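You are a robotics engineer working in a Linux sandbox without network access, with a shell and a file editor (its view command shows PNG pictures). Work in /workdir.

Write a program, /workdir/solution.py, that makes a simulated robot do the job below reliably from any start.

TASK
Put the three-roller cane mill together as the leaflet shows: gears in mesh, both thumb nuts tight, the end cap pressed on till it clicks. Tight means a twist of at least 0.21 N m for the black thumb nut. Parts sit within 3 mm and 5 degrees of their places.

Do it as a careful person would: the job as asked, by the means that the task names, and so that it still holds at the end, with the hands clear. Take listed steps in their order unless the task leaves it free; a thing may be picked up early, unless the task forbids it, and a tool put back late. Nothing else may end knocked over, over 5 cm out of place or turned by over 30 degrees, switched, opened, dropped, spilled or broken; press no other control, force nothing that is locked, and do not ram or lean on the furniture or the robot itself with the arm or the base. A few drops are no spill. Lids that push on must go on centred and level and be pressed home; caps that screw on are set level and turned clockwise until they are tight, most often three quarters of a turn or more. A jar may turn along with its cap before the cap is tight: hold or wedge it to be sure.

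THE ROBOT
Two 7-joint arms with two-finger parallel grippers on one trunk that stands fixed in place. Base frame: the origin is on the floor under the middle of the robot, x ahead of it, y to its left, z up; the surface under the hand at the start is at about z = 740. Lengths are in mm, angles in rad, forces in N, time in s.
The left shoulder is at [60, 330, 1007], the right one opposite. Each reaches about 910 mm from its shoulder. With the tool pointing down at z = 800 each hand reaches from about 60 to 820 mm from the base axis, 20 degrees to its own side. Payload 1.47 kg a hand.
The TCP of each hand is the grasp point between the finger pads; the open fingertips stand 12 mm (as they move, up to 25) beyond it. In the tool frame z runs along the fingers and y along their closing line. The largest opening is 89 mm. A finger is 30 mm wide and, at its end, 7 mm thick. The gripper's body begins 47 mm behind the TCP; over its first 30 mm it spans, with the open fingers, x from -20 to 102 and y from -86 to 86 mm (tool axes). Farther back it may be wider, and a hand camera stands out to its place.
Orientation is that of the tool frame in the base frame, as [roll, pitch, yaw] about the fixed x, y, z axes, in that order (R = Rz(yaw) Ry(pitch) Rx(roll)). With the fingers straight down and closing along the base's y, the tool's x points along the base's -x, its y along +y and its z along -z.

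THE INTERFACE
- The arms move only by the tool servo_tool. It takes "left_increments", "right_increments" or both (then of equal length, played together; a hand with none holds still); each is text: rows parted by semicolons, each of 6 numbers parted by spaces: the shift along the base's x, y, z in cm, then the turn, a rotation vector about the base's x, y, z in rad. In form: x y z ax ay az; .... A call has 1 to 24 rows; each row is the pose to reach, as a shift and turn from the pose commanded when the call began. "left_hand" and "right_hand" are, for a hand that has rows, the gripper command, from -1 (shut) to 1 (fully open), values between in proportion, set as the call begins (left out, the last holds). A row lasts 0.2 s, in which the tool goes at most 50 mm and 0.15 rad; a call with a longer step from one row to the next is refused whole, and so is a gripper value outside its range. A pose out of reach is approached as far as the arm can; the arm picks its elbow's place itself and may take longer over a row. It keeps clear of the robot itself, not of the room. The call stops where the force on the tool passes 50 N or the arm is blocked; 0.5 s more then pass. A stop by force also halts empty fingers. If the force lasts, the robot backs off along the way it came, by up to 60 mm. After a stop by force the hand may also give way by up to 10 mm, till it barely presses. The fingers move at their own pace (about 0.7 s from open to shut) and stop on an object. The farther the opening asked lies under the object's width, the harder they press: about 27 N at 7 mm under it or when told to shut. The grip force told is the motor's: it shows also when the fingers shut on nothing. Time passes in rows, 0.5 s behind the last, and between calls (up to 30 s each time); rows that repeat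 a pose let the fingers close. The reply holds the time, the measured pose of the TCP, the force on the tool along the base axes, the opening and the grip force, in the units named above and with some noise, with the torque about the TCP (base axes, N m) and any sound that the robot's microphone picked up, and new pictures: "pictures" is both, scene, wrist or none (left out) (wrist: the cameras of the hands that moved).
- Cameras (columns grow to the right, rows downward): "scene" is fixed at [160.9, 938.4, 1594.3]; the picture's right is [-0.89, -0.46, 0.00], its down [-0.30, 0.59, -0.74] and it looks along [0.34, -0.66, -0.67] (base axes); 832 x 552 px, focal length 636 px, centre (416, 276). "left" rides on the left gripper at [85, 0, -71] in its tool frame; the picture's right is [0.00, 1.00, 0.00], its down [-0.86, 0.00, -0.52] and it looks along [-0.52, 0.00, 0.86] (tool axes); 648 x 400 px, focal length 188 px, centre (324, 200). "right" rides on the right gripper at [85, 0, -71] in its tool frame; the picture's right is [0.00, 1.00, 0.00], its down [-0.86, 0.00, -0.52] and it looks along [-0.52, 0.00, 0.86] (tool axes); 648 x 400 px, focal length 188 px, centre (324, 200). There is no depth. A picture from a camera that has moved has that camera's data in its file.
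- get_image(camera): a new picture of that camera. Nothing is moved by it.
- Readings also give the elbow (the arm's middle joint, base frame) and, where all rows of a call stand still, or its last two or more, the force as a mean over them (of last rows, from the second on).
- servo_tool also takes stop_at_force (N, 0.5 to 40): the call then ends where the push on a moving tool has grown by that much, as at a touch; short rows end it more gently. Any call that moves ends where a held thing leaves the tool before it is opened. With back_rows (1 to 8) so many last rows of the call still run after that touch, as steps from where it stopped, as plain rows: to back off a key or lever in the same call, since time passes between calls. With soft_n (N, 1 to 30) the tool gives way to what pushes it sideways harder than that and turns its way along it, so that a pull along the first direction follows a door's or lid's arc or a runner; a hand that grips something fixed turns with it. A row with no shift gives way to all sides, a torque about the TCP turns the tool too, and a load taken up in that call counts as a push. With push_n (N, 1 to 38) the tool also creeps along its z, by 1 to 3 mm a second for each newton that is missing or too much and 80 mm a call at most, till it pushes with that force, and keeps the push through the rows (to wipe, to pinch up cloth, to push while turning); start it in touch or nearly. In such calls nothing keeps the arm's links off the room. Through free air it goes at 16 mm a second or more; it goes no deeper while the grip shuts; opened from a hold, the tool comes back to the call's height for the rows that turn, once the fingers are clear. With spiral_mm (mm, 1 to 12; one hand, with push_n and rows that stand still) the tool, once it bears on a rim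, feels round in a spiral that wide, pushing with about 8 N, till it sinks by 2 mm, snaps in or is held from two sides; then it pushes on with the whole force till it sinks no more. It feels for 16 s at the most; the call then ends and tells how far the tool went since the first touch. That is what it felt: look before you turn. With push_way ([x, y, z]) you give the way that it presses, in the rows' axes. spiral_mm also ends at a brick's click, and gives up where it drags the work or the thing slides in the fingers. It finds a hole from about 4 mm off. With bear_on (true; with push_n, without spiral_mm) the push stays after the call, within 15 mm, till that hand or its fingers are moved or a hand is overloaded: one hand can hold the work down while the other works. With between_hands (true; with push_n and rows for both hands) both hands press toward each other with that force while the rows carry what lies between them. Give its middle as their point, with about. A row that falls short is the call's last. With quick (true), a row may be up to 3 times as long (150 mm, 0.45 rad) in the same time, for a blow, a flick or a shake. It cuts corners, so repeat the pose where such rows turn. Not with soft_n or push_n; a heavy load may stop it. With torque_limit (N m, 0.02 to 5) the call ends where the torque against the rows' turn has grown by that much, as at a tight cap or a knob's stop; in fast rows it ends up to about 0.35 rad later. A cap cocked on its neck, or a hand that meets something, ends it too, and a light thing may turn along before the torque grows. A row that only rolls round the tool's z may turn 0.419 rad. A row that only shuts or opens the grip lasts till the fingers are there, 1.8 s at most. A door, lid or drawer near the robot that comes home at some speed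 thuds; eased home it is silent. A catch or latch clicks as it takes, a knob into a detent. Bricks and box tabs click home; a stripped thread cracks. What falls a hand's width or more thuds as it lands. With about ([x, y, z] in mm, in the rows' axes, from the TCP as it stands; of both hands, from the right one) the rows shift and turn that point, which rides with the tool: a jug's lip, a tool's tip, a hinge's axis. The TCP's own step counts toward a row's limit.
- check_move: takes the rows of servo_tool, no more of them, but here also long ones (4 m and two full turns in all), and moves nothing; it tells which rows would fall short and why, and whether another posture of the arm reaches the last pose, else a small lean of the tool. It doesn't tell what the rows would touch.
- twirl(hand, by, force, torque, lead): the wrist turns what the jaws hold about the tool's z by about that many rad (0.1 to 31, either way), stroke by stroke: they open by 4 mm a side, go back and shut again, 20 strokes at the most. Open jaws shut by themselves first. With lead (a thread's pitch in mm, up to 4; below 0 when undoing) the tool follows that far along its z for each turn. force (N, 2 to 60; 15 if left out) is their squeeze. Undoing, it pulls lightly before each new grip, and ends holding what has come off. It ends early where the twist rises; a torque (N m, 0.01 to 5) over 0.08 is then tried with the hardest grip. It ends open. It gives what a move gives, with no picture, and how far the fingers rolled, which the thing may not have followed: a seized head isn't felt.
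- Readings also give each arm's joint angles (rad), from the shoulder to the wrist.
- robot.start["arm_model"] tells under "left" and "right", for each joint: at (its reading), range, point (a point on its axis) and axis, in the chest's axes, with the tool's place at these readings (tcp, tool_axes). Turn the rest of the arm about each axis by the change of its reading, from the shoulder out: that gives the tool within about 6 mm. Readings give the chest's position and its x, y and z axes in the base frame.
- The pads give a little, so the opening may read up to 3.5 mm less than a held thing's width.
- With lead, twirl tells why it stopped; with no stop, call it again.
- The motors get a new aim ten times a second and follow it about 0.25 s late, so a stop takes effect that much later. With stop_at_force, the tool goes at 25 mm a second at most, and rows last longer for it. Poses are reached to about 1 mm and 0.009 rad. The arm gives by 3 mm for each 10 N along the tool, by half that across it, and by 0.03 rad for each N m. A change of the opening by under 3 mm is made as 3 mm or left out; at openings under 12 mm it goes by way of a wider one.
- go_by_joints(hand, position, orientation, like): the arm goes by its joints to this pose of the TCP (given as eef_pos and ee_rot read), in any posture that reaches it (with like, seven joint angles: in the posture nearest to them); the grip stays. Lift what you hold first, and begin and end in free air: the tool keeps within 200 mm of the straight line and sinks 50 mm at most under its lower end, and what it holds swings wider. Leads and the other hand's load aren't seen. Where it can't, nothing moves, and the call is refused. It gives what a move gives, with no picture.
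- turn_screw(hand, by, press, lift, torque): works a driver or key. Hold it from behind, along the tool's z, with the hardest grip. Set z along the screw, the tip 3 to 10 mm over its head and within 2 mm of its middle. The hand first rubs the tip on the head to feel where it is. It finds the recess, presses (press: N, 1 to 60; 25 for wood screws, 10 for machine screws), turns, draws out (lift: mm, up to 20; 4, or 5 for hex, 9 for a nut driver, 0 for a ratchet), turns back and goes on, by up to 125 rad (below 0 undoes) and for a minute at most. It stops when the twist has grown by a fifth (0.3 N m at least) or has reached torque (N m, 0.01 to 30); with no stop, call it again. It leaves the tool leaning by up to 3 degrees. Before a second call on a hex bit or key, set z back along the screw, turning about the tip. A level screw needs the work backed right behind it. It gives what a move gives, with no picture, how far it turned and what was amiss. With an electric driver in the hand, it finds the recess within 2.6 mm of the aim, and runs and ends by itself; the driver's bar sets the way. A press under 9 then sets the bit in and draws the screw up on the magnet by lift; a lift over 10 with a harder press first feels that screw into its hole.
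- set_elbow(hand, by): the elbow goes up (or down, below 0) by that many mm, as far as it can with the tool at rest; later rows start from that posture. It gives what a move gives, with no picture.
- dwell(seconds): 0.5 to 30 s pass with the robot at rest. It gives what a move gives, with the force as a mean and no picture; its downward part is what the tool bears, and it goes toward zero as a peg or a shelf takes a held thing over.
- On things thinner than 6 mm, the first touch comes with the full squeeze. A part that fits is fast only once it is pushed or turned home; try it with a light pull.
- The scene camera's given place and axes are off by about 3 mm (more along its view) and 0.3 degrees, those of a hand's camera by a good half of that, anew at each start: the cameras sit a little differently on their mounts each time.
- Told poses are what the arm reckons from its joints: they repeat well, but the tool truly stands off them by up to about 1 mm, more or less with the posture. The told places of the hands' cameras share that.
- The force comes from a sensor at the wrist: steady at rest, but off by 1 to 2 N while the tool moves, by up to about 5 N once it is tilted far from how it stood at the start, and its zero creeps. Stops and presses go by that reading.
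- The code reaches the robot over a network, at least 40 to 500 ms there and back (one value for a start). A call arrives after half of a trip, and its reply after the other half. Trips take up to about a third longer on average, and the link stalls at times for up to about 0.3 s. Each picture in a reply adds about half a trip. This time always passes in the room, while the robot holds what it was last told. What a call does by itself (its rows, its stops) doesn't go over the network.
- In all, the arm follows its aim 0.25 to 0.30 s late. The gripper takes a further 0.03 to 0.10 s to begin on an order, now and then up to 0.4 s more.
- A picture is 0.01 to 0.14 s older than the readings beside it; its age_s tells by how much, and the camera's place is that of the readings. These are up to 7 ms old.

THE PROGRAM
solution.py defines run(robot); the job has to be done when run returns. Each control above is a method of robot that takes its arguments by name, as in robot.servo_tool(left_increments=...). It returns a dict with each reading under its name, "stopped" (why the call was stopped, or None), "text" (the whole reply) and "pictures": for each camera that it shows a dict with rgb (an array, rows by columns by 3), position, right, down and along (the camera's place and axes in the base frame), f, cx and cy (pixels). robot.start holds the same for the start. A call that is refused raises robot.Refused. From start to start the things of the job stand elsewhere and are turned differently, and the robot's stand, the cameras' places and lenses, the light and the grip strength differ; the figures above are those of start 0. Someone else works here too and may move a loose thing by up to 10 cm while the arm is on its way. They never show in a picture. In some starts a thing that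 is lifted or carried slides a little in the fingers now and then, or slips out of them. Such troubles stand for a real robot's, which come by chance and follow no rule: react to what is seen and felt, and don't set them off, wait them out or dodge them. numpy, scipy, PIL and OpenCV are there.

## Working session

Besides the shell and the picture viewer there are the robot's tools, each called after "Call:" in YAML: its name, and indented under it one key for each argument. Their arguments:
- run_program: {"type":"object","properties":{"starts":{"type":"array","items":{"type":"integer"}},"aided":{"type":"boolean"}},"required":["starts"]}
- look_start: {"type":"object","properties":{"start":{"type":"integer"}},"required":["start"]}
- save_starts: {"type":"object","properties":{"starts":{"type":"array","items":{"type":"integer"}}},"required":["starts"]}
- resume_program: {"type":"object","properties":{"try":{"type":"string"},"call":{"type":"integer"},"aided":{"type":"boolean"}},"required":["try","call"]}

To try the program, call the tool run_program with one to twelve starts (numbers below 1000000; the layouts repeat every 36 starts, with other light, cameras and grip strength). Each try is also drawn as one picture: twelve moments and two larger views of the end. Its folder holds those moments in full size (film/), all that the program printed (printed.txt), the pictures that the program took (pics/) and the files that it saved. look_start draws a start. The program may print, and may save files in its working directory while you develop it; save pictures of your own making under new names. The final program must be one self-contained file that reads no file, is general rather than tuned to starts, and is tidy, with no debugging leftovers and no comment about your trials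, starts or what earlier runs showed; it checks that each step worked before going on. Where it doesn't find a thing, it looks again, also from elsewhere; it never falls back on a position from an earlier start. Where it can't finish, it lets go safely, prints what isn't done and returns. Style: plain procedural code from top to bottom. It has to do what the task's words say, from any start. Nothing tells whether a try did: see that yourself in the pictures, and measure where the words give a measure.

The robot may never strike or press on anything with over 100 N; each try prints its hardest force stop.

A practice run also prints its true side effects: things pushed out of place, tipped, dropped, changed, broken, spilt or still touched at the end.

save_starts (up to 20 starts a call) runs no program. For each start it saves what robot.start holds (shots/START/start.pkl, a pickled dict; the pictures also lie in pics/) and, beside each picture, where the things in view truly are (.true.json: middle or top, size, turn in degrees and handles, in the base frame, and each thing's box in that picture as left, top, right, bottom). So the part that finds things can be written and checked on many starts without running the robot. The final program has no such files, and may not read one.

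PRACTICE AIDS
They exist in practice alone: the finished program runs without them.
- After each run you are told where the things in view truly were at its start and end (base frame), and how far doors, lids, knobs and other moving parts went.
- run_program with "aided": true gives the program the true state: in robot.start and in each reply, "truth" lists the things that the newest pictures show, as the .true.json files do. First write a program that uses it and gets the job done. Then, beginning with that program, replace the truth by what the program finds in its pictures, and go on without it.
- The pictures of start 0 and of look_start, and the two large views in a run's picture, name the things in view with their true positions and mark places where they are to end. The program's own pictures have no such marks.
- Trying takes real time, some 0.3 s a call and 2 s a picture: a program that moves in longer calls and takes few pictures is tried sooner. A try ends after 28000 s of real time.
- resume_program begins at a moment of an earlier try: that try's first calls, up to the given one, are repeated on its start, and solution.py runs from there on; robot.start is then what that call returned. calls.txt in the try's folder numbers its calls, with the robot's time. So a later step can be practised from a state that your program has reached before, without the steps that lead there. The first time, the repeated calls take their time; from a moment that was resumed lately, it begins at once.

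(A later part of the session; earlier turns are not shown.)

```bash
cd /workdir; cat src/20_vision.py src/30_hand.py
```

```text
# ---------------------------------------------------------------- fitting shapes to pictures

def make_view(picture, pose):
    """A picture with the pose of its camera."""
    image = cv2.GaussianBlur(np.asarray(picture['rgb'], np.float32), (0, 0), 0.6)
    return dict(image=image, size=np.array(image.shape[1::-1]), f=picture['f'], hand=[],
                centre=np.array([picture['cx'], picture['cy']]) - 0.5, pose=pose, back=inv(pose), eye=pose[:3, 3])


def project(view, points):
    local = apply(view['back'], points)
    return local[..., :2] / np.maximum(local[..., 2:], 1.0) * view['f'] + view['centre']


def in_picture(view, pixels, margin=4):
    return ((pixels > margin) & (pixels < view['size'] - 1 - margin)).all(-1)


def sample(image, pixels):
    """Values of an image at an array of pixel places."""
    flat = pixels.reshape(-1, 2).astype(np.float32)
    padded = np.zeros((len(flat) // 512 + 1, 512, 2), np.float32)
    padded.reshape(-1, 2)[:len(flat)] = flat
    values = cv2.remap(image, padded, None, cv2.INTER_LINEAR, borderMode=cv2.BORDER_REPLICATE)
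    return values.reshape(-1, *image.shape[2:])[:len(flat)].reshape(pixels.shape[:-1] + image.shape[2:])


def edge_field(view):
    """Per pixel, how clear an edge is (0 to 1), as a vector at twice the edge normal's angle."""
    if 'edges' not in view:
        image = np.log(view['image'] + 25)
        gx, gy = (cv2.Sobel(image, cv2.CV_32F, *d, scale=1 / 8) for d in ((1, 0), (0, 1)))
        field = np.dstack([(gx * gx - gy * gy).sum(2), (2 * gx * gy).sum(2)])
        power = norm(field, axis=2, keepdims=True) + 1e-9
        view['edges'] = (field / power * np.sqrt(power) / (np.sqrt(power) + 0.06)).astype(np.float32)
    return view['edges']


def outline(shape, pose, view, others=(), spacing=1.5):
    """The points of a shape's edges that the view should show, and the edges' directions."""
    eye = apply(inv(pose), view['eye'])
    lines = shape['lines'] + [line for solid in shape['solids'] if solid['edged']
                              for line in solid_lines(solid, eye)]
    points, ways = along_lines(lines, spacing * max(60.0, norm(eye - shape['middle'])) / view['f'])
    points, ways = apply(pose, points), ways @ pose[:3, :3].T
    keep = in_picture(view, project(view, points)) & (apply(view['back'], points)[:, 2] > 15)
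    points, ways = points[keep], ways[keep]
    keep = ~hidden(points, view['eye'], [(shape, pose)], -0.25)
    points, ways = points[keep], ways[keep]
    keep = ~hidden(points, view['eye'], list(others) + view['hand'], 0.8)
    return points[keep], ways[keep]


def normals(view, points, ways):
    step = project(view, points + 0.1 * ways) - project(view, points)
    return step[..., ::-1] * [1, -1] / (norm(step, axis=-1, keepdims=True) + 1e-9)


def edge_scores(shape, pose, views, poses, others=(), spacing=2.5):
    """How well the shape's edges, taken as seen at pose, lie on the pictures' edges at each of poses."""
    moves = np.array(poses) @ inv(pose)
    total, count = np.zeros(len(moves)), 0
    for view in views:
        points, ways = outline(shape, pose, view, others, spacing)
        count += len(points)
        for k in range(0, len(moves) if len(points) else 0, 400):
            turns = moves[k:k + 400, :3, :3].transpose(0, 2, 1)
            moved = points @ turns + moves[k:k + 400, None, :3, 3]
            n = normals(view, moved, ways @ turns)
            field = sample(edge_field(view), project(view, moved))
            agree = field[..., 0] * (n[..., 0] ** 2 - n[..., 1] ** 2) + field[..., 1] * 2 * n[..., 0] * n[..., 1]
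            total[k:k + 400] += (agree * np.abs(agree) / (norm(field, axis=-1) + 1e-6)).sum(1)
    return total / max(count, 12)


def steps(reach, step):
    return np.arange(-int(reach / step + 1e-6), int(reach / step + 1e-6) + 1) * step


def search(shape, pose, views, shifts, turns=((0, 0, 0),), others=(), about=None, spacing=2.5):
    """The best of all shifts and turns of a pose, by edge score."""
    about = apply(pose, shape['middle']) if about is None else about
    poses = np.repeat([turned(pose, turn, about) for turn in turns], len(shifts), axis=0)
    poses[:, :3, 3] += np.tile(shifts, (len(turns), 1))
    scores = edge_scores(shape, pose, views, poses, others, spacing)
    return poses[scores.argmax()], scores.max()


def shift_grid(xs, ys, zs=(0.0,), axes=np.eye(3)):
    return np.stack(np.meshgrid(xs, ys, zs), -1).reshape(-1, 3) @ axes.T


def edge_offsets(view, pixels, normal, reach):
    """How far along each normal the picture's edge lies, and a weight for that."""
    offsets = np.arange(-reach - 1, reach + 1.01, 0.5)
    profile = sample(view['image'], pixels[:, None] + offsets[:, None] * normal[:, None])
    slope = norm(profile[:, 2:] - profile[:, :-2], axis=2)
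    peaks = (slope[:, 1:-1] >= slope[:, 2:]) & (slope[:, 1:-1] >= slope[:, :-2])
    best = np.argmax(peaks * slope[:, 1:-1] * np.exp(-0.5 * (offsets[2:-2] / reach) ** 2), 1) + 1
    before, top, after = (slope[np.arange(len(best)), best + k] for k in (-1, 0, 1))
    found = offsets[best + 1] + 0.25 * (before - after) / np.minimum(before - 2 * top + after, -1e-6)
    contrast = top / (profile.mean((1, 2)) + 25)
    weight = np.clip((contrast - 0.04) / 0.12, 0, 1) * np.clip(1 - (found / (reach + 0.3)) ** 2, 0, 1) ** 2
    return np.clip(found, -reach, reach), weight * peaks.any(1)


def refine(shape, pose, views, spread, others=(), axes=np.eye(3), prior=None, reaches=(2.5, 2, 1.5, 1.5, 1, 1)):
    """Moves a pose till the shape's edges lie on the pictures' edges.

    spread tells how far it may be from the prior pose: shifts along and turns about the axes.
    Returns the pose and the share of the edges that were found.
    """
    prior = pose if prior is None else prior
    stiffness = 1 / (np.array(spread, float) + 1e-5) ** 2
    share = 0.0
    for reach in reaches:
        middle = apply(pose, shape['middle'])
        gap = np.r_[(apply(prior, shape['middle']) - middle) @ axes, rot_vector(prior[:3, :3] @ pose[:3, :3].T) @ axes]
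        matrix, vector, weights = np.diag(stiffness), stiffness * gap, [np.zeros(1)]
        for view in views:
            points, ways = outline(shape, pose, view, others)
            if len(points) < 4:
                continue
            pixels, normal = project(view, points), normals(view, points, ways)
            found, weight = edge_offsets(view, pixels, normal, reach)
            motions = [0.01 * a for a in axes.T] + [0.01 * np.cross(a, points - middle) / 100 for a in axes.T]
            rows = np.stack([((project(view, points + m) - pixels) * normal).sum(1) for m in motions], 1)
            rows *= [100, 100, 100, 1e4, 1e4, 1e4]
            matrix, vector = matrix + rows.T @ (rows * weight[:, None]), vector + rows.T @ (weight * found)
            weights.append(weight)
        step = np.linalg.solve(matrix, vector)
        pose = shifted(turned(pose, axes @ step[3:], middle), axes @ step[:3])
        share = np.concatenate(weights).mean()
    return pose, share


# ---------------------------------------------------------------- the hands

def finger_reach(opening):
    """How far the fingertips stand beyond the TCP; they swing on 55 mm links."""
    return 55 * np.sqrt(1 - ((opening / 2 - 8.93) / 55) ** 2) - 31.85


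def hand_screen(opening):
    """The solids of a hand that hide things from its own camera, in the tool frame."""
    tip, solids = finger_reach(opening), [box(-24, 24, -50, 50, -150, -47)]
    for s in (1, -1):
        y = s * opening / 2
        solids += [box(-14.5, 15, y, y + s * 7.6, tip - 38, tip),
                   box(-12, 12, y, y + s * 12, tip - 45, tip - 14),
                   box(-18, 18, y + s * 4, y + s * 33, tip - 90, tip - 34)]
    return dict(solids=solids, middle=np.array([0, 0, -50]), radius=120)


def finger_edges(opening):
    tip, lines = finger_reach(opening), []
    for s in (1, -1):
        y = s * (opening / 2 + 0.08)
        lines += [[[11, y, tip], [-11, y, tip]], [[-14.34, y, tip - 4], [-14.34, y, tip - 30]],
                  [[15, y + s, tip], [15, y + s * 5.5, tip]],
                  [[15, y + s * 7.55, tip - 4], [15, y + s * 7.55, tip - 13]]]
    return dict(solids=[], lines=[np.array(line) for line in lines], middle=np.zeros(3), radius=0)


def calibrate(hand, picture, reading):
    """Finds from the open fingers in its picture where a hand's camera sits, and notes whether they were plain to see."""
    axes = Rotation.from_matrix(np.c_[picture['right'], picture['down'], picture['along']]).as_matrix()
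    told, shape = make_view(picture, frame(picture['position'], axes)), finger_edges(reading[hand + '_opening'])
    pose, _ = search(shape, tool_pose(reading, hand), [told], shift_grid(steps(6, 0.75), steps(6, 0.75), steps(15, 1.5), axes))
    pose, share = refine(shape, pose, [told], [3, 3, 6, 0, 0, 0], axes=axes)
    ARMS[hand]['mount'] = inv(pose) @ told['pose']
    note('calibrate', hand, share, ARMS[hand]['mount'])  #DEV
    ARMS[hand]['calibrated'] = share > 0.55


def hand_view(hand, picture, reading):
    """A picture of a hand's camera, with what the hand and its load hide in it."""
    at, held = tool_pose(reading, hand), ARMS[hand]['held']
    load = [(SHAPES[held['kind']], at @ held['grip'])] if held else []
    return dict(make_view(picture, at @ ARMS[hand]['mount']), tool=at, hand=[(hand_screen(reading[hand + '_opening']), at)] + load)


def tool_pose(reading, hand):
    return frame(reading[hand + '_eef_pos'], Rotation.from_euler('xyz', reading[hand + '_ee_rot']).as_matrix())


def hand_cloud(opening):
    """Points all over a hand, in the tool frame."""
    tip, fingers, links = finger_reach(opening) + 1, [], []
    for s in (1, -1):
        y = s * opening / 2
        fingers += [box(-15, 15, y, y + s * 8, tip - 7, tip), box(-15, 15, y, y + s * 15, tip - 15, tip - 6.5)]
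        links += [box(-15, 15, y, y + s * 15, tip - 45, tip - 15), box(-18, 18, y, y + s * 44, tip - 70, tip - 35)]
    body = [box(-24, 24, -66, 66, -77, -44), box(20, 85, -8, 8, -125, -75), box(65, 110, -18, 18, -115, -54)]
    wrist = [box(-40, 40, -66, 66, -150, -77), cylinder(52, -210, -150), cylinder(68, -320, -210)]
    return np.vstack([cloud(fingers, 4.5), cloud(links + body, 9), cloud(wrist, 16)])


def hand_turn(yaw, tilt=0.0):
    """The fingers point down, or by tilt toward yaw; the camera is on the side of yaw."""
    return rot(UP * yaw) @ rot((0, -tilt, 0)) @ np.diag([1.0, -1, -1])
```

```bash
cd /workdir; cat src/40_find.py
```

```text
# ---------------------------------------------------------------- finding things

PLAN_STEP = 3.0
PLAN = np.stack(np.meshgrid(np.arange(205, 960, PLAN_STEP), np.arange(-450, 900, PLAN_STEP), [TABLE], indexing='ij'), -1)[:, :, 0]


def bodies(*but):
    return [(SHAPES[t['kind']], t['pose']) for t in THINGS if not any(t is b for b in but)]


def loose():
    return [thing for thing in THINGS if thing['kind'] != 'bed' and 'seat' not in thing]


def fitted():
    return [thing for thing in THINGS if 'seat' in thing]


def the_bed():
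    return next(thing for thing in THINGS if thing['kind'] == 'bed')


def middle_of(thing):
    return apply(thing['pose'], SHAPES[thing['kind']]['middle'])


def top_of(thing):
    return apply(thing['pose'], SHAPES[thing['kind']]['cloud'])[:, 2].max()


def open_seats(step):
    """Those parts of a step of the leaflet that are not fitted yet."""
    return [(kind, x) for kind, x in step if not any(t['kind'] == kind and abs(t['seat'][0, 3] - x) < 9 for t in fitted())]


def next_step():
    return next((step for step in STEPS if open_seats(step)), None)


def forget(thing):
    THINGS[:] = [kept for kept in THINGS if kept is not thing]


def seen(view, points, others):
    """Which of the points the view shows."""
    result = in_picture(view, project(view, points)) & (apply(view['back'], points)[:, 2] > 15)
    result[result] = ~hidden(points[result], view['eye'], view['hand'] + others, 1.5)
    return result


def stuff_maps(view):
    """For each stuff, how likely it is at each pixel."""
    if 'stuffs' not in view:
        image = np.log(view['image'] + 6)
        spots = shift_grid(np.arange(300, 800, 12), np.arange(-300, 750, 12), [TABLE])
        spots = spots[seen(view, spots, bodies())]
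        spots = spots[np.argsort(norm(spots - view['eye'], axis=1))[:1200]]
        r, g, b = np.moveaxis(image - np.median(sample(image, project(view, spots)), 0), 2, 0)
        colour, odds = np.dstack([(r + g + b) / 3, r - g, g - b]), {}
        glare = np.uint8((view['image'].mean(2) > 238) & (colour[..., 0] > 0.4))
        glare = cv2.morphologyEx(glare, cv2.MORPH_OPEN, np.ones((4, 4)))
        sunny = cv2.dilate(glare, np.ones((47, 47)))
        for stuff, (mean, spread) in COLOURS.items():
            off = colour - np.float32(mean)
            off[..., 0] -= sunny * np.clip(off[..., 0], 0, SUNLIGHT)
            odds[stuff] = (1 + ((off / np.float32(spread)) ** 2).sum(2) / 6) ** -5
        odds['table'] += 5 * glare
        total = sum(odds.values()) + 1e-4
        view['stuffs'] = {stuff: odds[stuff] / total for stuff in odds}
    return view['stuffs']


def pixel_worth(view, stuff=None):
    """How much each pixel tells of what is new: most from straight above, and nothing where a known thing is.

    Given a stuff, only those known things are left out that might be taken for it.
    """
    if 'worth' not in view:
        pixels = np.stack(np.meshgrid(*[np.arange(1.5, n, 4) for n in view['size']]), -1)
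        rays = np.dstack([(pixels - view['centre']) / view['f'], np.ones(pixels.shape[:2])]) @ view['pose'][:3, :3].T
        free = ~hidden(view['eye'] + 300 * rays.reshape(-1, 3), view['eye'], view['hand'], 3)
        worth = free.reshape(rays.shape[:2]) * np.maximum(0, -rays[..., 2] / norm(rays, axis=2)) ** 3
        view['worth'] = cv2.resize(worth.astype(np.float32), tuple(view['size']))
    worth = view['worth'].copy()
    for shape, pose in bodies():
        for solid in shape['solids']:
            corners = apply(pose, np.vstack(solid_lines(solid, np.zeros(3))[:2]))
            if apply(view['back'], corners)[:, 2].min() > 5 and (stuff is None or solid['stuff'] in (stuff, 'steel', None)):
                cv2.fillConvexPoly(worth, cv2.convexHull(np.rint(project(view, corners)).astype(np.int32)), 0)
    return worth


def plan_of(views, stuff, heights, perched=False):
    """Plans of the table that tell where the views agree on a stuff at each of the heights."""
    totals = np.zeros((len(heights), *PLAN.shape[:2], 2), np.float32)
    for view in views:
        worth = pixel_worth(view, stuff if perched else None)
        both = np.dstack([stuff_maps(view)[stuff] * worth, worth])
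        lens = np.array([[view['f'], 0, view['centre'][0]], [0, view['f'], view['centre'][1]], [0, 0, 1]])
        for total, height in zip(totals, heights):
            cells = np.array([[0, PLAN_STEP, PLAN[0, 0, 0]], [PLAN_STEP, 0, PLAN[0, 0, 1]], [0, 0, TABLE + height], [0, 0, 1]])
            total += cv2.warpPerspective(both, lens @ view['back'][:3] @ cells, PLAN.shape[1::-1],
                                         flags=cv2.INTER_LINEAR | cv2.WARP_INVERSE_MAP)
    return totals[..., 0] / (totals[..., 1] + 0.02)


def height_map(*but):
    """How high things stand on the plan, in cells of half its step."""
    heights = np.zeros(2 * np.array(PLAN.shape[:2]), np.float32)
    for thing in THINGS:
        if not any(thing is other for other in but):
            points = apply(thing['pose'], SHAPES[thing['kind']]['cloud'])
            np.maximum.at(heights, cells_of(points), points[:, 2] - TABLE)
    return cv2.morphologyEx(heights, cv2.MORPH_CLOSE, np.ones((3, 3), np.uint8))


def table_extent():
    """How far each cell of a height map lies inside the things' outline, and so surely over the table."""
    heights = height_map()
    hull = cv2.convexHull(np.argwhere(heights > 0)[:, ::-1].astype(np.int32))
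    return depth_in(cv2.fillConvexPoly(np.zeros(heights.shape, np.uint8), hull, 1))


def depth_in(cells):
    return cv2.distanceTransform(np.uint8(cells), cv2.DIST_L2, 5) * PLAN_STEP / 2


def cells_of(points):
    return tuple(np.clip(np.rint((points[..., k] - PLAN[0, 0, k]) * (2 / PLAN_STEP)).astype(int), 0, 2 * PLAN.shape[k] - 1)
                 for k in (0, 1))


def bare_places(views):
    """The cells of the plan where nothing known stands, and that have the table's colour around them."""
    taken = height_map()[::2, ::2] > 0
    table = cv2.morphologyEx(np.uint8(taken | (plan_of(views, 'table', [0])[0] > 0.4)), cv2.MORPH_OPEN, np.ones((5, 5)))
    return (cv2.morphologyEx(table, cv2.MORPH_CLOSE, np.ones((25, 25))) > 0) & ~taken


def guesses(shape, rest, views):
    """Rough poses in which a shape, in one of its rests, covers patches of its own colour."""
    stuff = shape['marks'][0][0]
    patches = [apply(rest, cloud([solid], 4.0)) for solid in shape['solids'] if solid['stuff'] == stuff]
    centre = max(patches, key=len).mean(0) * [1, 1, 0]
    heights = {round(h / 4) * 4 for h in np.percentile(patches[0][:, 2], (35, 80))}
    free = bare_places(views) if shape['radius'] < 100 else height_map()[::2, ::2] == 0
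    plan = plan_of(views, stuff, heights).mean(0) * free
    period = shape['period'] if rest[2, 2] > 0.9 else 2 * np.pi
    yaws = np.arange(0, period - 0.01, np.pi / 12) if period > 2 else [0.0]
    half = int(norm((np.vstack(patches) - centre)[:, :2], axis=1).max() / PLAN_STEP) + 7
    plan, fits = np.pad(plan, half, 'edge'), []
    for yaw in yaws:
        inside, hole = np.zeros((2, 2 * half + 1, 2 * half + 1), np.float32)
        for patch in patches:
            cells = ((patch - centre) @ rot(UP * yaw).T)[:, 1::-1] / PLAN_STEP + half
            cv2.fillConvexPoly(inside, cv2.convexHull(np.rint(cells).astype(np.int32)), 1)
        around = cv2.dilate(inside, np.ones((9, 9))) - inside
        hole[half, half] = 0.4 * shape['shiny'] * rest[2, 2]
        pattern = inside / inside.sum() - (1.6 if stuff == 'black' else 0.5) * around / around.sum() - hole
        fits.append(cv2.matchTemplate(plan, pattern, cv2.TM_CCORR))
    fit = np.max(fits, 0) * free
    poses, first = [], fit.max()
    for _ in range(7 if half < 20 else 4):
        peak = np.unravel_index(fit.argmax(), fit.shape)
        if fit[peak] < max(0.06, 0.3 * first):
            break
        yaw = yaws[np.argmax([f[peak] for f in fits])]
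        poses += [frame(PLAN[peak], UP * (yaw + flip)) @ frame(-centre) @ rest
                  for flip in ((0, np.pi) if period > 4 else (0,))]
        fit[norm(PLAN - PLAN[peak], axis=2) < max(25, half * PLAN_STEP * 0.6)] = 0
    return poses


def marks_of(shape, pose):
    """Points of a shape, by the stuff that they show. A shiny part shows its own only where it faces up."""
    marks = [(stuff, apply(pose, points)) for stuff, points in shape['marks']]
    points = np.vstack([points for _, points in marks])
    return [(marks[0][0], points[points[:, 2] > points[:, 2].max() - 6])] if shape['shiny'] else marks


def best_views(shape, pose, views, others, count):
    """Those of the views that show a shape best."""
    marks = marks_of(shape, pose)[0][1]
    worth = np.array([seen(view, marks, others).mean() / norm(view['eye'] - marks.mean(0)) for view in views])
    return [views[k] for k in np.argsort(-worth)[:count] if worth[k] > 0.3 * worth.max()]


def colour_match(shape, pose, views, others):
    """How well the colours bear out a shape at a pose, from 0 to 1; None if it is out of sight."""
    chances = []
    for stuff, marks in marks_of(shape, pose):
        values = [sample(stuff_maps(view)[stuff], project(view, marks[seen(view, marks, others)])) for view in views]
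        if sum(map(len, values)) > 0.3 * len(marks):
            chances.append(np.concatenate(values).mean())
    return chances[0] * (0.5 + 0.5 * np.mean(chances[1:] or [1])) if chances else None


def likeness(shape, pose, views, others):
    """How well colours and edges bear out a shape at a pose: about 0.5 if it is there, near 0 if not."""
    edges = edge_scores(shape, pose, views, [pose], others)[0]
    return np.sqrt((colour_match(shape, pose, views, others) or 0) * max(0, edges))


def settle(shape, pose, views, others, reach=9.0, swing=0.15):
    """Fits a thing that rests on the table, from a pose that is up to reach and swing off."""
    free = shape['period'] > 0 or abs(pose[2, 2]) < 0.95
    about = apply(pose, max((marks for _, marks in shape['marks'] if _ == shape['marks'][0][0]), key=len).mean(0))
    step = min(norm(view['eye'] - about) for view in views) / 130
    length = norm(apply(pose, shape['cloud'][::7]) - about, axis=1).max()
    swing = np.pi / 4 if 0 < shape['period'] < 2 else swing
    turns = np.outer(steps(swing * free, 1.5 * step / length), UP)
    pose, _ = search(shape, pose, views, shift_grid(steps(reach, step), steps(reach, step)), turns, others, about)
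    along = pose[:3, 0] if shape['period'] or not free else pose[:3, 2]
    tips = len(shape['rests']) > 1 and free
    spread = [5, 5, 1.5 if tips else 0.5, 0, 0.03 * tips, 0.1 * free]
    return refine(shape, pose, views, spread, others, rot(UP * np.arctan2(along[1], along[0])))[0]


def rests_about(shape, pose):
    """The poses in which a part may have come to rest with its middle where that of the pose is."""
    place = np.r_[apply(pose, shape['middle'])[:2], TABLE]
    return [frame(place, UP * yaw) @ shifted(rest, -apply(rest, shape['middle']) * [1, 1, 0])
            for rest in shape['rests'] for yaw in (np.arange(0, 6.2, np.pi / 6) if quarter_turns(rest) == 1 else [0])]


def identify(shape, pose, views, others):
    """Fits a squat part, which may have come to rest in any way, near a pose."""
    fits = [settle(shape, rest, views, others, 9, 0.26) for rest in rests_about(shape, pose)]
    return max(fits, key=lambda fit: edge_scores(shape, fit, views, [fit], others)[0] + 0.03 * quarter_turns(fit))


def clashes(shape, pose, others):
    points = apply(pose, np.vstack([marks for _, marks in shape['marks']]))
    return any((distance(other['solids'], at, points) < -0.5).mean() > 0.08 for other, at in others)


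def find(kind, views, hints=(), sure=1.0):
    """Adds to THINGS those of a kind that are missing there and that the views show so surely; hints are likely poses."""
    shape, others, found = SHAPES[kind], bodies(), []
    for pose in [*hints, *(pose for rest in shape['rests'][:1 if shape['squat'] else None] for pose in guesses(shape, rest, views))]:
        chosen = best_views(shape, pose, views, others, 3)
        if chosen and not clashes(shape, pose, others):
            pose = settle(shape, pose, chosen, others)
            if shape['squat'] and 0.2 < likeness(shape, pose, chosen, others) < LEAST_LIKENESS[kind] + 0.1:
                pose = identify(shape, pose, chosen, others)
            found.append((likeness(shape, pose, chosen, others), pose))
    note('find', kind, [(round(s, 2), p[:3, 3].round().tolist(), quarter_turns(p)) for s, p in sorted(found, key=lambda f: -f[0])[:5]])  #DEV
    for score, pose in sorted(found, key=lambda f: -f[0] * 0.7 ** times_missed(kind, f[1])):
        if score > sure * LEAST_LIKENESS[kind] and lacking(kind) and not clashes(shape, pose, bodies()):
            THINGS.append(dict(kind=kind, pose=pose))
            THINGS[-1]['score'] = score  #DEV


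def perches(kind, views):
    """Places on or against known things where the views agree on the colour of a part, the likeliest first."""
    shape, levels = SHAPES[kind], np.arange(8, 160, 6)
    size = int(np.median(shape['solids'][0]['half']) * 1.6 / PLAN_STEP) | 1
    beside = grown(height_map(), 20)[::2, ::2]
    fits = np.array([(cv2.blur(plan, (size, size)) - 0.5 * cv2.blur(plan, (3 * size, 3 * size))) * (beside > 0) * (level < beside + 40)
                     for level, plan in zip(levels, plan_of(views, shape['marks'][0][0], levels, True))])
    fit, places = fits.max(0), []
    while len(places) < 3 and fit.max() > 0.05:
        peak = np.unravel_index(fit.argmax(), fit.shape)
        places.append(PLAN[peak] + UP * levels[fits[:, peak[0], peak[1]].argmax()])
        note('perch', kind, places[-1], fit.max())  #DEV
        fit[norm(PLAN - PLAN[peak], axis=2) < 50] = 0
    return places


def jiggled(poses, shape, reach, count, dice):
    """For each pose so many others, in which the shape's points are about reach away."""
    moves = np.tile(np.eye(4), (count, 1, 1))
    moves[1:, :3, :3] = Rotation.from_rotvec(dice.normal(size=(count - 1, 3)) * reach / norm(shape['cloud'].std(0)) / 1.5).as_matrix()
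    moves[1:, :3, 3] = shape['middle'] - moves[1:, :3, :3] @ shape['middle'] + dice.normal(size=(count - 1, 3)) * reach / 1.5
    return poses[..., None, :, :] @ moves


def fit_anyhow(shape, place, views, others):
    """Fits a part near a place however it is turned: from many starts by its colours, and the best of them by its edges."""
    dice, marks = np.random.default_rng(0), [(stuff, points[::len(points) // 25 + 1]) for stuff, points in shape['marks']]
    poses = np.array([frame(place, turn) @ frame(-marks[0][1].mean(0)) for turn in Rotation.random(150, dice).as_matrix()])
    maps = [(view, stuff_maps(view)[stuff] * (pixel_worth(view, stuff) > 0), points) for view in views for stuff, points in marks]
    for reach in (14, 10, 7, 5, 3):
        tries = jiggled(poses, shape, reach, 30, dice)
        scores = sum(sample(chances, project(view, points @ tries[..., :3, :3].swapaxes(2, 3) + tries[..., None, :3, 3])).mean(2)
                     for view, chances, points in maps)
        poses = tries[np.arange(len(tries)), scores.argmax(1)]
    fits = list(poses[np.argsort(-scores.max(1))[:40]])
    for reach in (3.5, 2.5, 1.5):
        tries = [jiggled(fit, shape, reach, 300, dice) for fit in fits]
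        fits = [some[edge_scores(shape, some[0], views, some, others).argmax()] for some in tries]
        fits = sorted(fits, key=lambda fit: -likeness(shape, fit, views, others))[:len(fits) // 2]
    fits = [refine(shape, fit, views, [2, 2, 2, 0.1, 0.1, 0.1], others)[0] for fit in fits]
    return max(fits, key=lambda fit: likeness(shape, fit, views, others))


def times_missed(kind, pose):
    """How often such a thing was not seen from close by, or could not be taken, at that place."""
    return sum(gone['kind'] == kind and norm((gone['pose'] - pose)[:2, 3]) < 15 for gone in NOW['missed'])


def lacking(kind):
    known = THINGS + [arm['held'] for arm in ARMS.values() if arm.get('held')]
    return COUNTS.get(kind, 1) - sum(thing['kind'] == kind for thing in known)
```

```bash
cd /workdir; cat src/50_move.py
```

```text
# ---------------------------------------------------------------- moving the arms

def learn_arm(hand, start):
    model, chest = start['arm_model'][hand], np.array(start['chest position'])
    axes = np.array(model['axis'], float)
    ARMS[hand] = dict(at=np.array(model['at']), limits=np.array(model['range']), points=model['point'] + chest,
                      axes=axes / norm(axes, axis=1, keepdims=True), held=None,
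                      tool=frame(model['tcp'] + chest, np.array(model['tool_axes']).T))
    ARMS[hand]['shoulder'] = ARMS[hand]['points'][0]


def forward(hand, joints):
    """The tool's poses for rows of joint angles, and the joints' places and axes."""
    arm, places, axes = ARMS[hand], [], []
    poses = np.tile(np.eye(4), (len(joints), 1, 1))
    for point, axis, angles in zip(arm['points'], arm['axes'], (joints - arm['at']).T):
        places.append(poses[:, :3, :3] @ point + poses[:, :3, 3])
        axes.append(poses[:, :3, :3] @ axis)
        step = np.tile(np.eye(4), (len(joints), 1, 1))
        step[:, :3, :3] = Rotation.from_rotvec(np.outer(angles, axis)).as_matrix()
        step[:, :3, 3] = point - step[:, :3, :3] @ point
        poses = poses @ step
    return poses @ arm['tool'], np.stack(places, 1), np.stack(axes, 1)


def wrists(poses):
    return poses[..., :3, 3] - 247 * poses[..., :3, 2]


def solve_joints(hand, poses):
    """Joint angles for tool poses, with the elbow straight above the arm, and which of the poses they reach."""
    arm, poses = ARMS[hand], np.array(poses)
    way = wrists(poses) - arm['shoulder']
    joints = np.tile([0, 0.3, 0, 1.5, 0, 1.2, 0], (len(poses), 1))
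    joints[:, 0] = np.arctan2(way[:, 1], way[:, 0]) * arm['axes'][0, 2]
    now, _, axes = forward(hand, joints)
    twist = now[:, :3, :3].transpose(0, 2, 1) @ poses[:, :3, :3]
    joints[:, 6] = np.arctan2(twist[:, 1, 0] - twist[:, 0, 1], twist[:, 0, 0] + twist[:, 1, 1]) * (axes[0, 6] @ now[0, :3, 2])
    for _ in range(16):
        now, places, axes = forward(hand, joints)
        error = np.c_[(poses - now)[:, :3, 3] / 300, np.cross(now[:, :3, :3], poses[:, :3, :3], axis=1).sum(2) / 2]
        moves = np.concatenate([np.cross(axes, now[:, None, :3, 3] - places) / 300, axes], 2)
        moves[:, 2] = 0
        change = (moves @ np.linalg.solve(moves.transpose(0, 2, 1) @ moves + 2e-3 * np.eye(6), error[..., None]))[..., 0]
        joints += change / np.maximum(1, np.abs(change).max(1, keepdims=True) / 0.4)
        joints[:, :6] = np.clip(joints[:, :6], arm['limits'][:6, 0] + 0.04, arm['limits'][:6, 1] - 0.04)
    joints[:, 6] = wrap(joints[:, 6])
    apart = norm((wrists(poses) - ARMS[other_hand(hand)]['shoulder'])[:, :2], axis=1) > 260
    return joints, (np.abs(error).max(1) < 3e-3) & apart & (way[:, 0] > 0)


def spare_reach(hand, poses):
    """How much farther from the shoulder the wrist could be."""
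    way, along = wrists(poses) - ARMS[hand]['shoulder'], poses[..., :3, 2]
    ahead = (way * along).sum(-1)
    return 642 - np.hypot(np.sqrt((way * way).sum(-1) - ahead ** 2) - 76, ahead)


def raised(hand, pose, height):
    """The pose at another height, drawn toward the shoulder as far as the arm's reach demands."""
    pose = shifted(pose, UP * (height - pose[2, 3]))
    inward = (ARMS[hand]['shoulder'] - pose[:3, 3]) * [1, 1, 0]
    for _ in range(100):
        if spare_reach(hand, pose) > 0:
            break
        pose = shifted(pose, 3 * inward / norm(inward))
    return pose


def grown(heights, margin):
    size = 2 * round(margin * 2 / PLAN_STEP) + 1
    return cv2.dilate(heights, cv2.getStructuringElement(cv2.MORPH_ELLIPSE, (size, size)))


def wary_heights():
    """Heights to keep above in free air, which allow for loose parts having been moved."""
    fixed = [thing for thing in THINGS if thing['kind'] in ('bed', 'leaflet') or 'seat' in thing]
    return np.maximum(grown(height_map(), 20), cv2.dilate(height_map(*fixed), np.ones((141, 141))))


def clearance(points, poses, heights):
    """For each pose, how high the points that ride with it stay over a height map."""
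    result = []
    for k in range(0, len(poses), 100):
        some = np.array(poses[k:k + 100])
        moved = points @ some[:, :3, :3].transpose(0, 2, 1) + some[:, None, :3, 3]
        result.append((moved[..., 2] - TABLE - heights[cells_of(moved)]).min(1))
    return np.concatenate(result)


def act(control, **arguments):
    NOW['reading'] = getattr(NOW['robot'], control)(**arguments)
    NOW['calls'] = NOW.get('calls', 0) + 1  #DEV
    return NOW['reading']


def tool(hand):
    return tool_pose(NOW['reading'], hand)


def gap(hand):
    return NOW['reading'][hand + '_opening']


def holding(hand):
    held = ARMS[hand]['held']
    return held is not None and abs(gap(hand) - held['width']) < 4


def laden_cloud(hand):
    """Points all over a hand and what it holds; a tall part is taken to have slid down in the fingers."""
    points, held = hand_cloud(gap(hand)), ARMS[hand]['held']
    if not held:
        return points
    shape = SHAPES[held['kind']]
    return np.vstack([points, apply(held['grip'], shape['cloud'][::3]) - 14 * shape['tall'] * tool(hand)[2, :3]])


def follow(hand, poses, step=45.0, opening=None, commanded=None, **options):
    """Leads the tool through poses, step mm a row at the most. Returns why it was stopped, or None.

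    commanded is the pose last asked for, where the tool may be held off it.
    """
    path = [tool(hand) if commanded is None else commanded]
    for pose in poses:
        last = path[-1]
        shift, turn = (pose - last)[:3, 3], rot_vector(pose[:3, :3] @ last[:3, :3].T)
        count = int(max(norm(shift) / step, norm(turn) / 0.125)) + 1
        path += [frame(last[:3, 3] + shift * k / count, rot(turn * k / count) @ last[:3, :3]) for k in range(1, count + 1)]
    if opening is not None:
        options[hand + '_hand'] = float(np.clip(2 * opening / FULL_OPENING - 1, -1, 1))
    for k in range(0, len(path) - 1, 24):
        rows = [np.r_[(pose - path[k])[:3, 3] / 10, rot_vector(pose[:3, :3] @ path[k][:3, :3].T)] for pose in path[k + 1:k + 25]]
        options[hand + '_increments'] = '; '.join(' '.join('%.4f' % value for value in row) for row in rows)
        stopped = act('servo_tool', **options)['stopped']
        if stopped:
            break
    note('  follow', hand, len(path) - 1, tool(hand), 'err', (tool(hand) - path[-1])[:3, 3], 'F', NOW['reading'][hand + '_force'], 'op', gap(hand), NOW['reading'][hand + '_gripper_force'], 'q', np.round(NOW['reading'][hand + '_joint angles'], 1), stopped or '', extra_text())  #DEV
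    if ARMS[hand]['held'] and not holding(hand):
        raise RuntimeError('the %s slipped out of the fingers' % ARMS[hand]['held']['kind'])
    return stopped


def ways_along(poses):
    """How far it is to each pose from the first; a turn counts as a way too."""
    moves = np.diff(poses, axis=0)
    return np.r_[0, np.cumsum(np.maximum(norm(moves[:, :3, 3], axis=1), 130 * norm(moves[:, :3, :3], axis=(1, 2))))]


def lifted(hand, poses, points, heights):
    """A path raised till the points that ride with it clear the heights."""
    ways = ways_along(poses * [[1], [1], [0], [1]])
    for _ in range(3):
        levels = poses[:, 2, 3] + np.maximum(0, 15 - clearance(points, poses, heights))
        levels = (levels - 1.5 * np.abs(ways - ways[:, None])).max(1)
        poses = np.array([raised(hand, pose, level) for pose, level in zip(poses, levels)])
    return poses


def low_paths(hand, even, points):
    """Paths for carrying a part, first those from which it would fall least far and onto the bare table."""
    held, heights, paths = ARMS[hand]['held'], grown(height_map(), 18), []
    aside, phase = np.cross(UP, (even[-1] - even[0])[:3, 3]), np.linspace(0, np.pi, len(even))
    for bow, sway in shift_grid(steps(0.45, 0.15), steps(0.15, 0.15))[:, :2]:
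        path = even.copy()
        path[:, :3, 3] += np.outer(bow * np.sin(phase) + sway * np.sin(2 * phase), aside)
        path[1:-1, 2, 3] = TABLE
        path = lifted(hand, path, points, heights)
        part = (path @ held['grip']) @ np.r_[SHAPES[held['kind']]['middle'], 1]
        risk = 40 + part[:, 2] - TABLE + 100 * (heights[cells_of(part)] > 0) + 10 * np.maximum(0, 20 - NOW['table'][cells_of(part)])
        paths.append((risk[1:] @ np.diff(ways_along(path * [[1], [1], [0], [1]])), path))
    return [path for _, path in sorted(paths, key=lambda p: p[0])]


def travel(hand, goal, opening=None):
    """Goes over everything to a pose in free air: with a part low and slowly, else high and fast."""
    start, points, held = tool(hand), laden_cloud(hand), ARMS[hand]['held']
    if opening is not None:
        points = np.vstack([points, hand_cloud(opening)])
    ends, roll = solve_joints(hand, [start, goal])[0], NOW['reading'][hand + '_joint angles'][6]
    ends[0, 6] = roll + wrap(ends[0, 6] - roll)
    count = int(ways_along(forward(hand, np.linspace(*ends, 41))[0])[-1] / (16 if held else 30)) + 2
    even = np.array([start, *forward(hand, np.linspace(*ends, count + 1))[0][1:-1], goal])
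    for path in low_paths(hand, even, points) if held else [lifted(hand, even, points, wary_heights())]:
        if not held or solve_joints(hand, path[1:-1])[1].all():
            break
    else:
        path = lifted(hand, even, points, wary_heights())
    up, down = ([raised(hand, pose, z) for z in np.linspace(pose[2, 3], top[2, 3], int((top - pose)[2, 3] / 45) + 2)[1:]]
                for pose, top in ((start, path[0]), (goal, path[-1])))
    note('travel', hand, 'heights', np.round(path[::3, 2, 3] - TABLE).astype(int).tolist())  #DEV
    go_along(hand, [*up, *path], [*down[::-1], goal], 22 if held else 45, opening)


def go_along(hand, path, descent, step, opening=None):
    """Follows a path in free air, and then a descent; that is made by feel if it ends close to things."""
    goal, points = descent[-1], np.vstack([laden_cloud(hand), hand_cloud(opening or gap(hand))])
    tight = clearance(points, [goal], grown(height_map(), 12))[0] < 0
    if follow(hand, path + descent * (not tight), step, opening) or tight and follow(hand, descent, 10, stop_at_force=12):
        raise RuntimeError('the %s arm was stopped on its way' % hand)
    if not arrived(hand, goal) and (follow(hand, [goal], 10, stop_at_force=12) or not arrived(hand, goal)):
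        raise RuntimeError('the %s arm fell short' % hand)


def arrived(hand, goal):
    miss = inv(goal) @ tool(hand)
    return norm(miss[:3, 3]) < 5 and norm(rot_vector(miss[:3, :3])) < 0.04


def look(hand):
    reply = NOW['robot'].get_image(camera=hand)
    if not ARMS[hand]['calibrated'] and gap(hand) > FULL_OPENING - 3:
        calibrate(hand, reply['pictures'][hand], NOW['reading'])
    view = hand_view(hand, reply['pictures'][hand], NOW['reading'])
    NOW['calls'], NOW['truth'] = NOW.get('calls', 0) + 1, reply.get('truth')  #DEV
    view['name'] = '%03d_%s' % (NOW['calls'], hand)  #DEV
    dev_view(view, hand)  #DEV
    return view


def outward(hand, place):
    way = place - ARMS[hand]['shoulder']
    return np.arctan2(way[1], way[0])


def park(hand):
    """Takes a hand out of the way, and unwinds its shoulder if that has twisted."""
    place = ARMS[hand]['shoulder'] + [400, 190 * np.sign(ARMS[hand]['shoulder'][1]), 60]
    pose = frame(place, hand_turn(outward(hand, place)))
    if not arrived(hand, pose):
        travel(hand, pose)
    if twisted(hand):
        act('go_by_joints', hand=hand, position=place.tolist(), like=solve_joints(hand, [pose])[0][0].tolist(),
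            orientation=Rotation.from_matrix(pose[:3, :3]).as_euler('xyz').tolist())
        note('UNWOUND', hand, tool(hand), np.round(NOW['reading'][hand + '_joint angles'], 1), NOW['reading']['stopped'])  #DEV


def twisted(hand):
    return abs(NOW['reading'][hand + '_joint angles'][2]) > 1.0


def make_way(hand):
    """Gets both arms ready for this one to work."""
    park(other_hand(hand))
    if twisted(hand):
        park(hand)


def other_hand(hand):
    return HANDS[hand == 'left']
```

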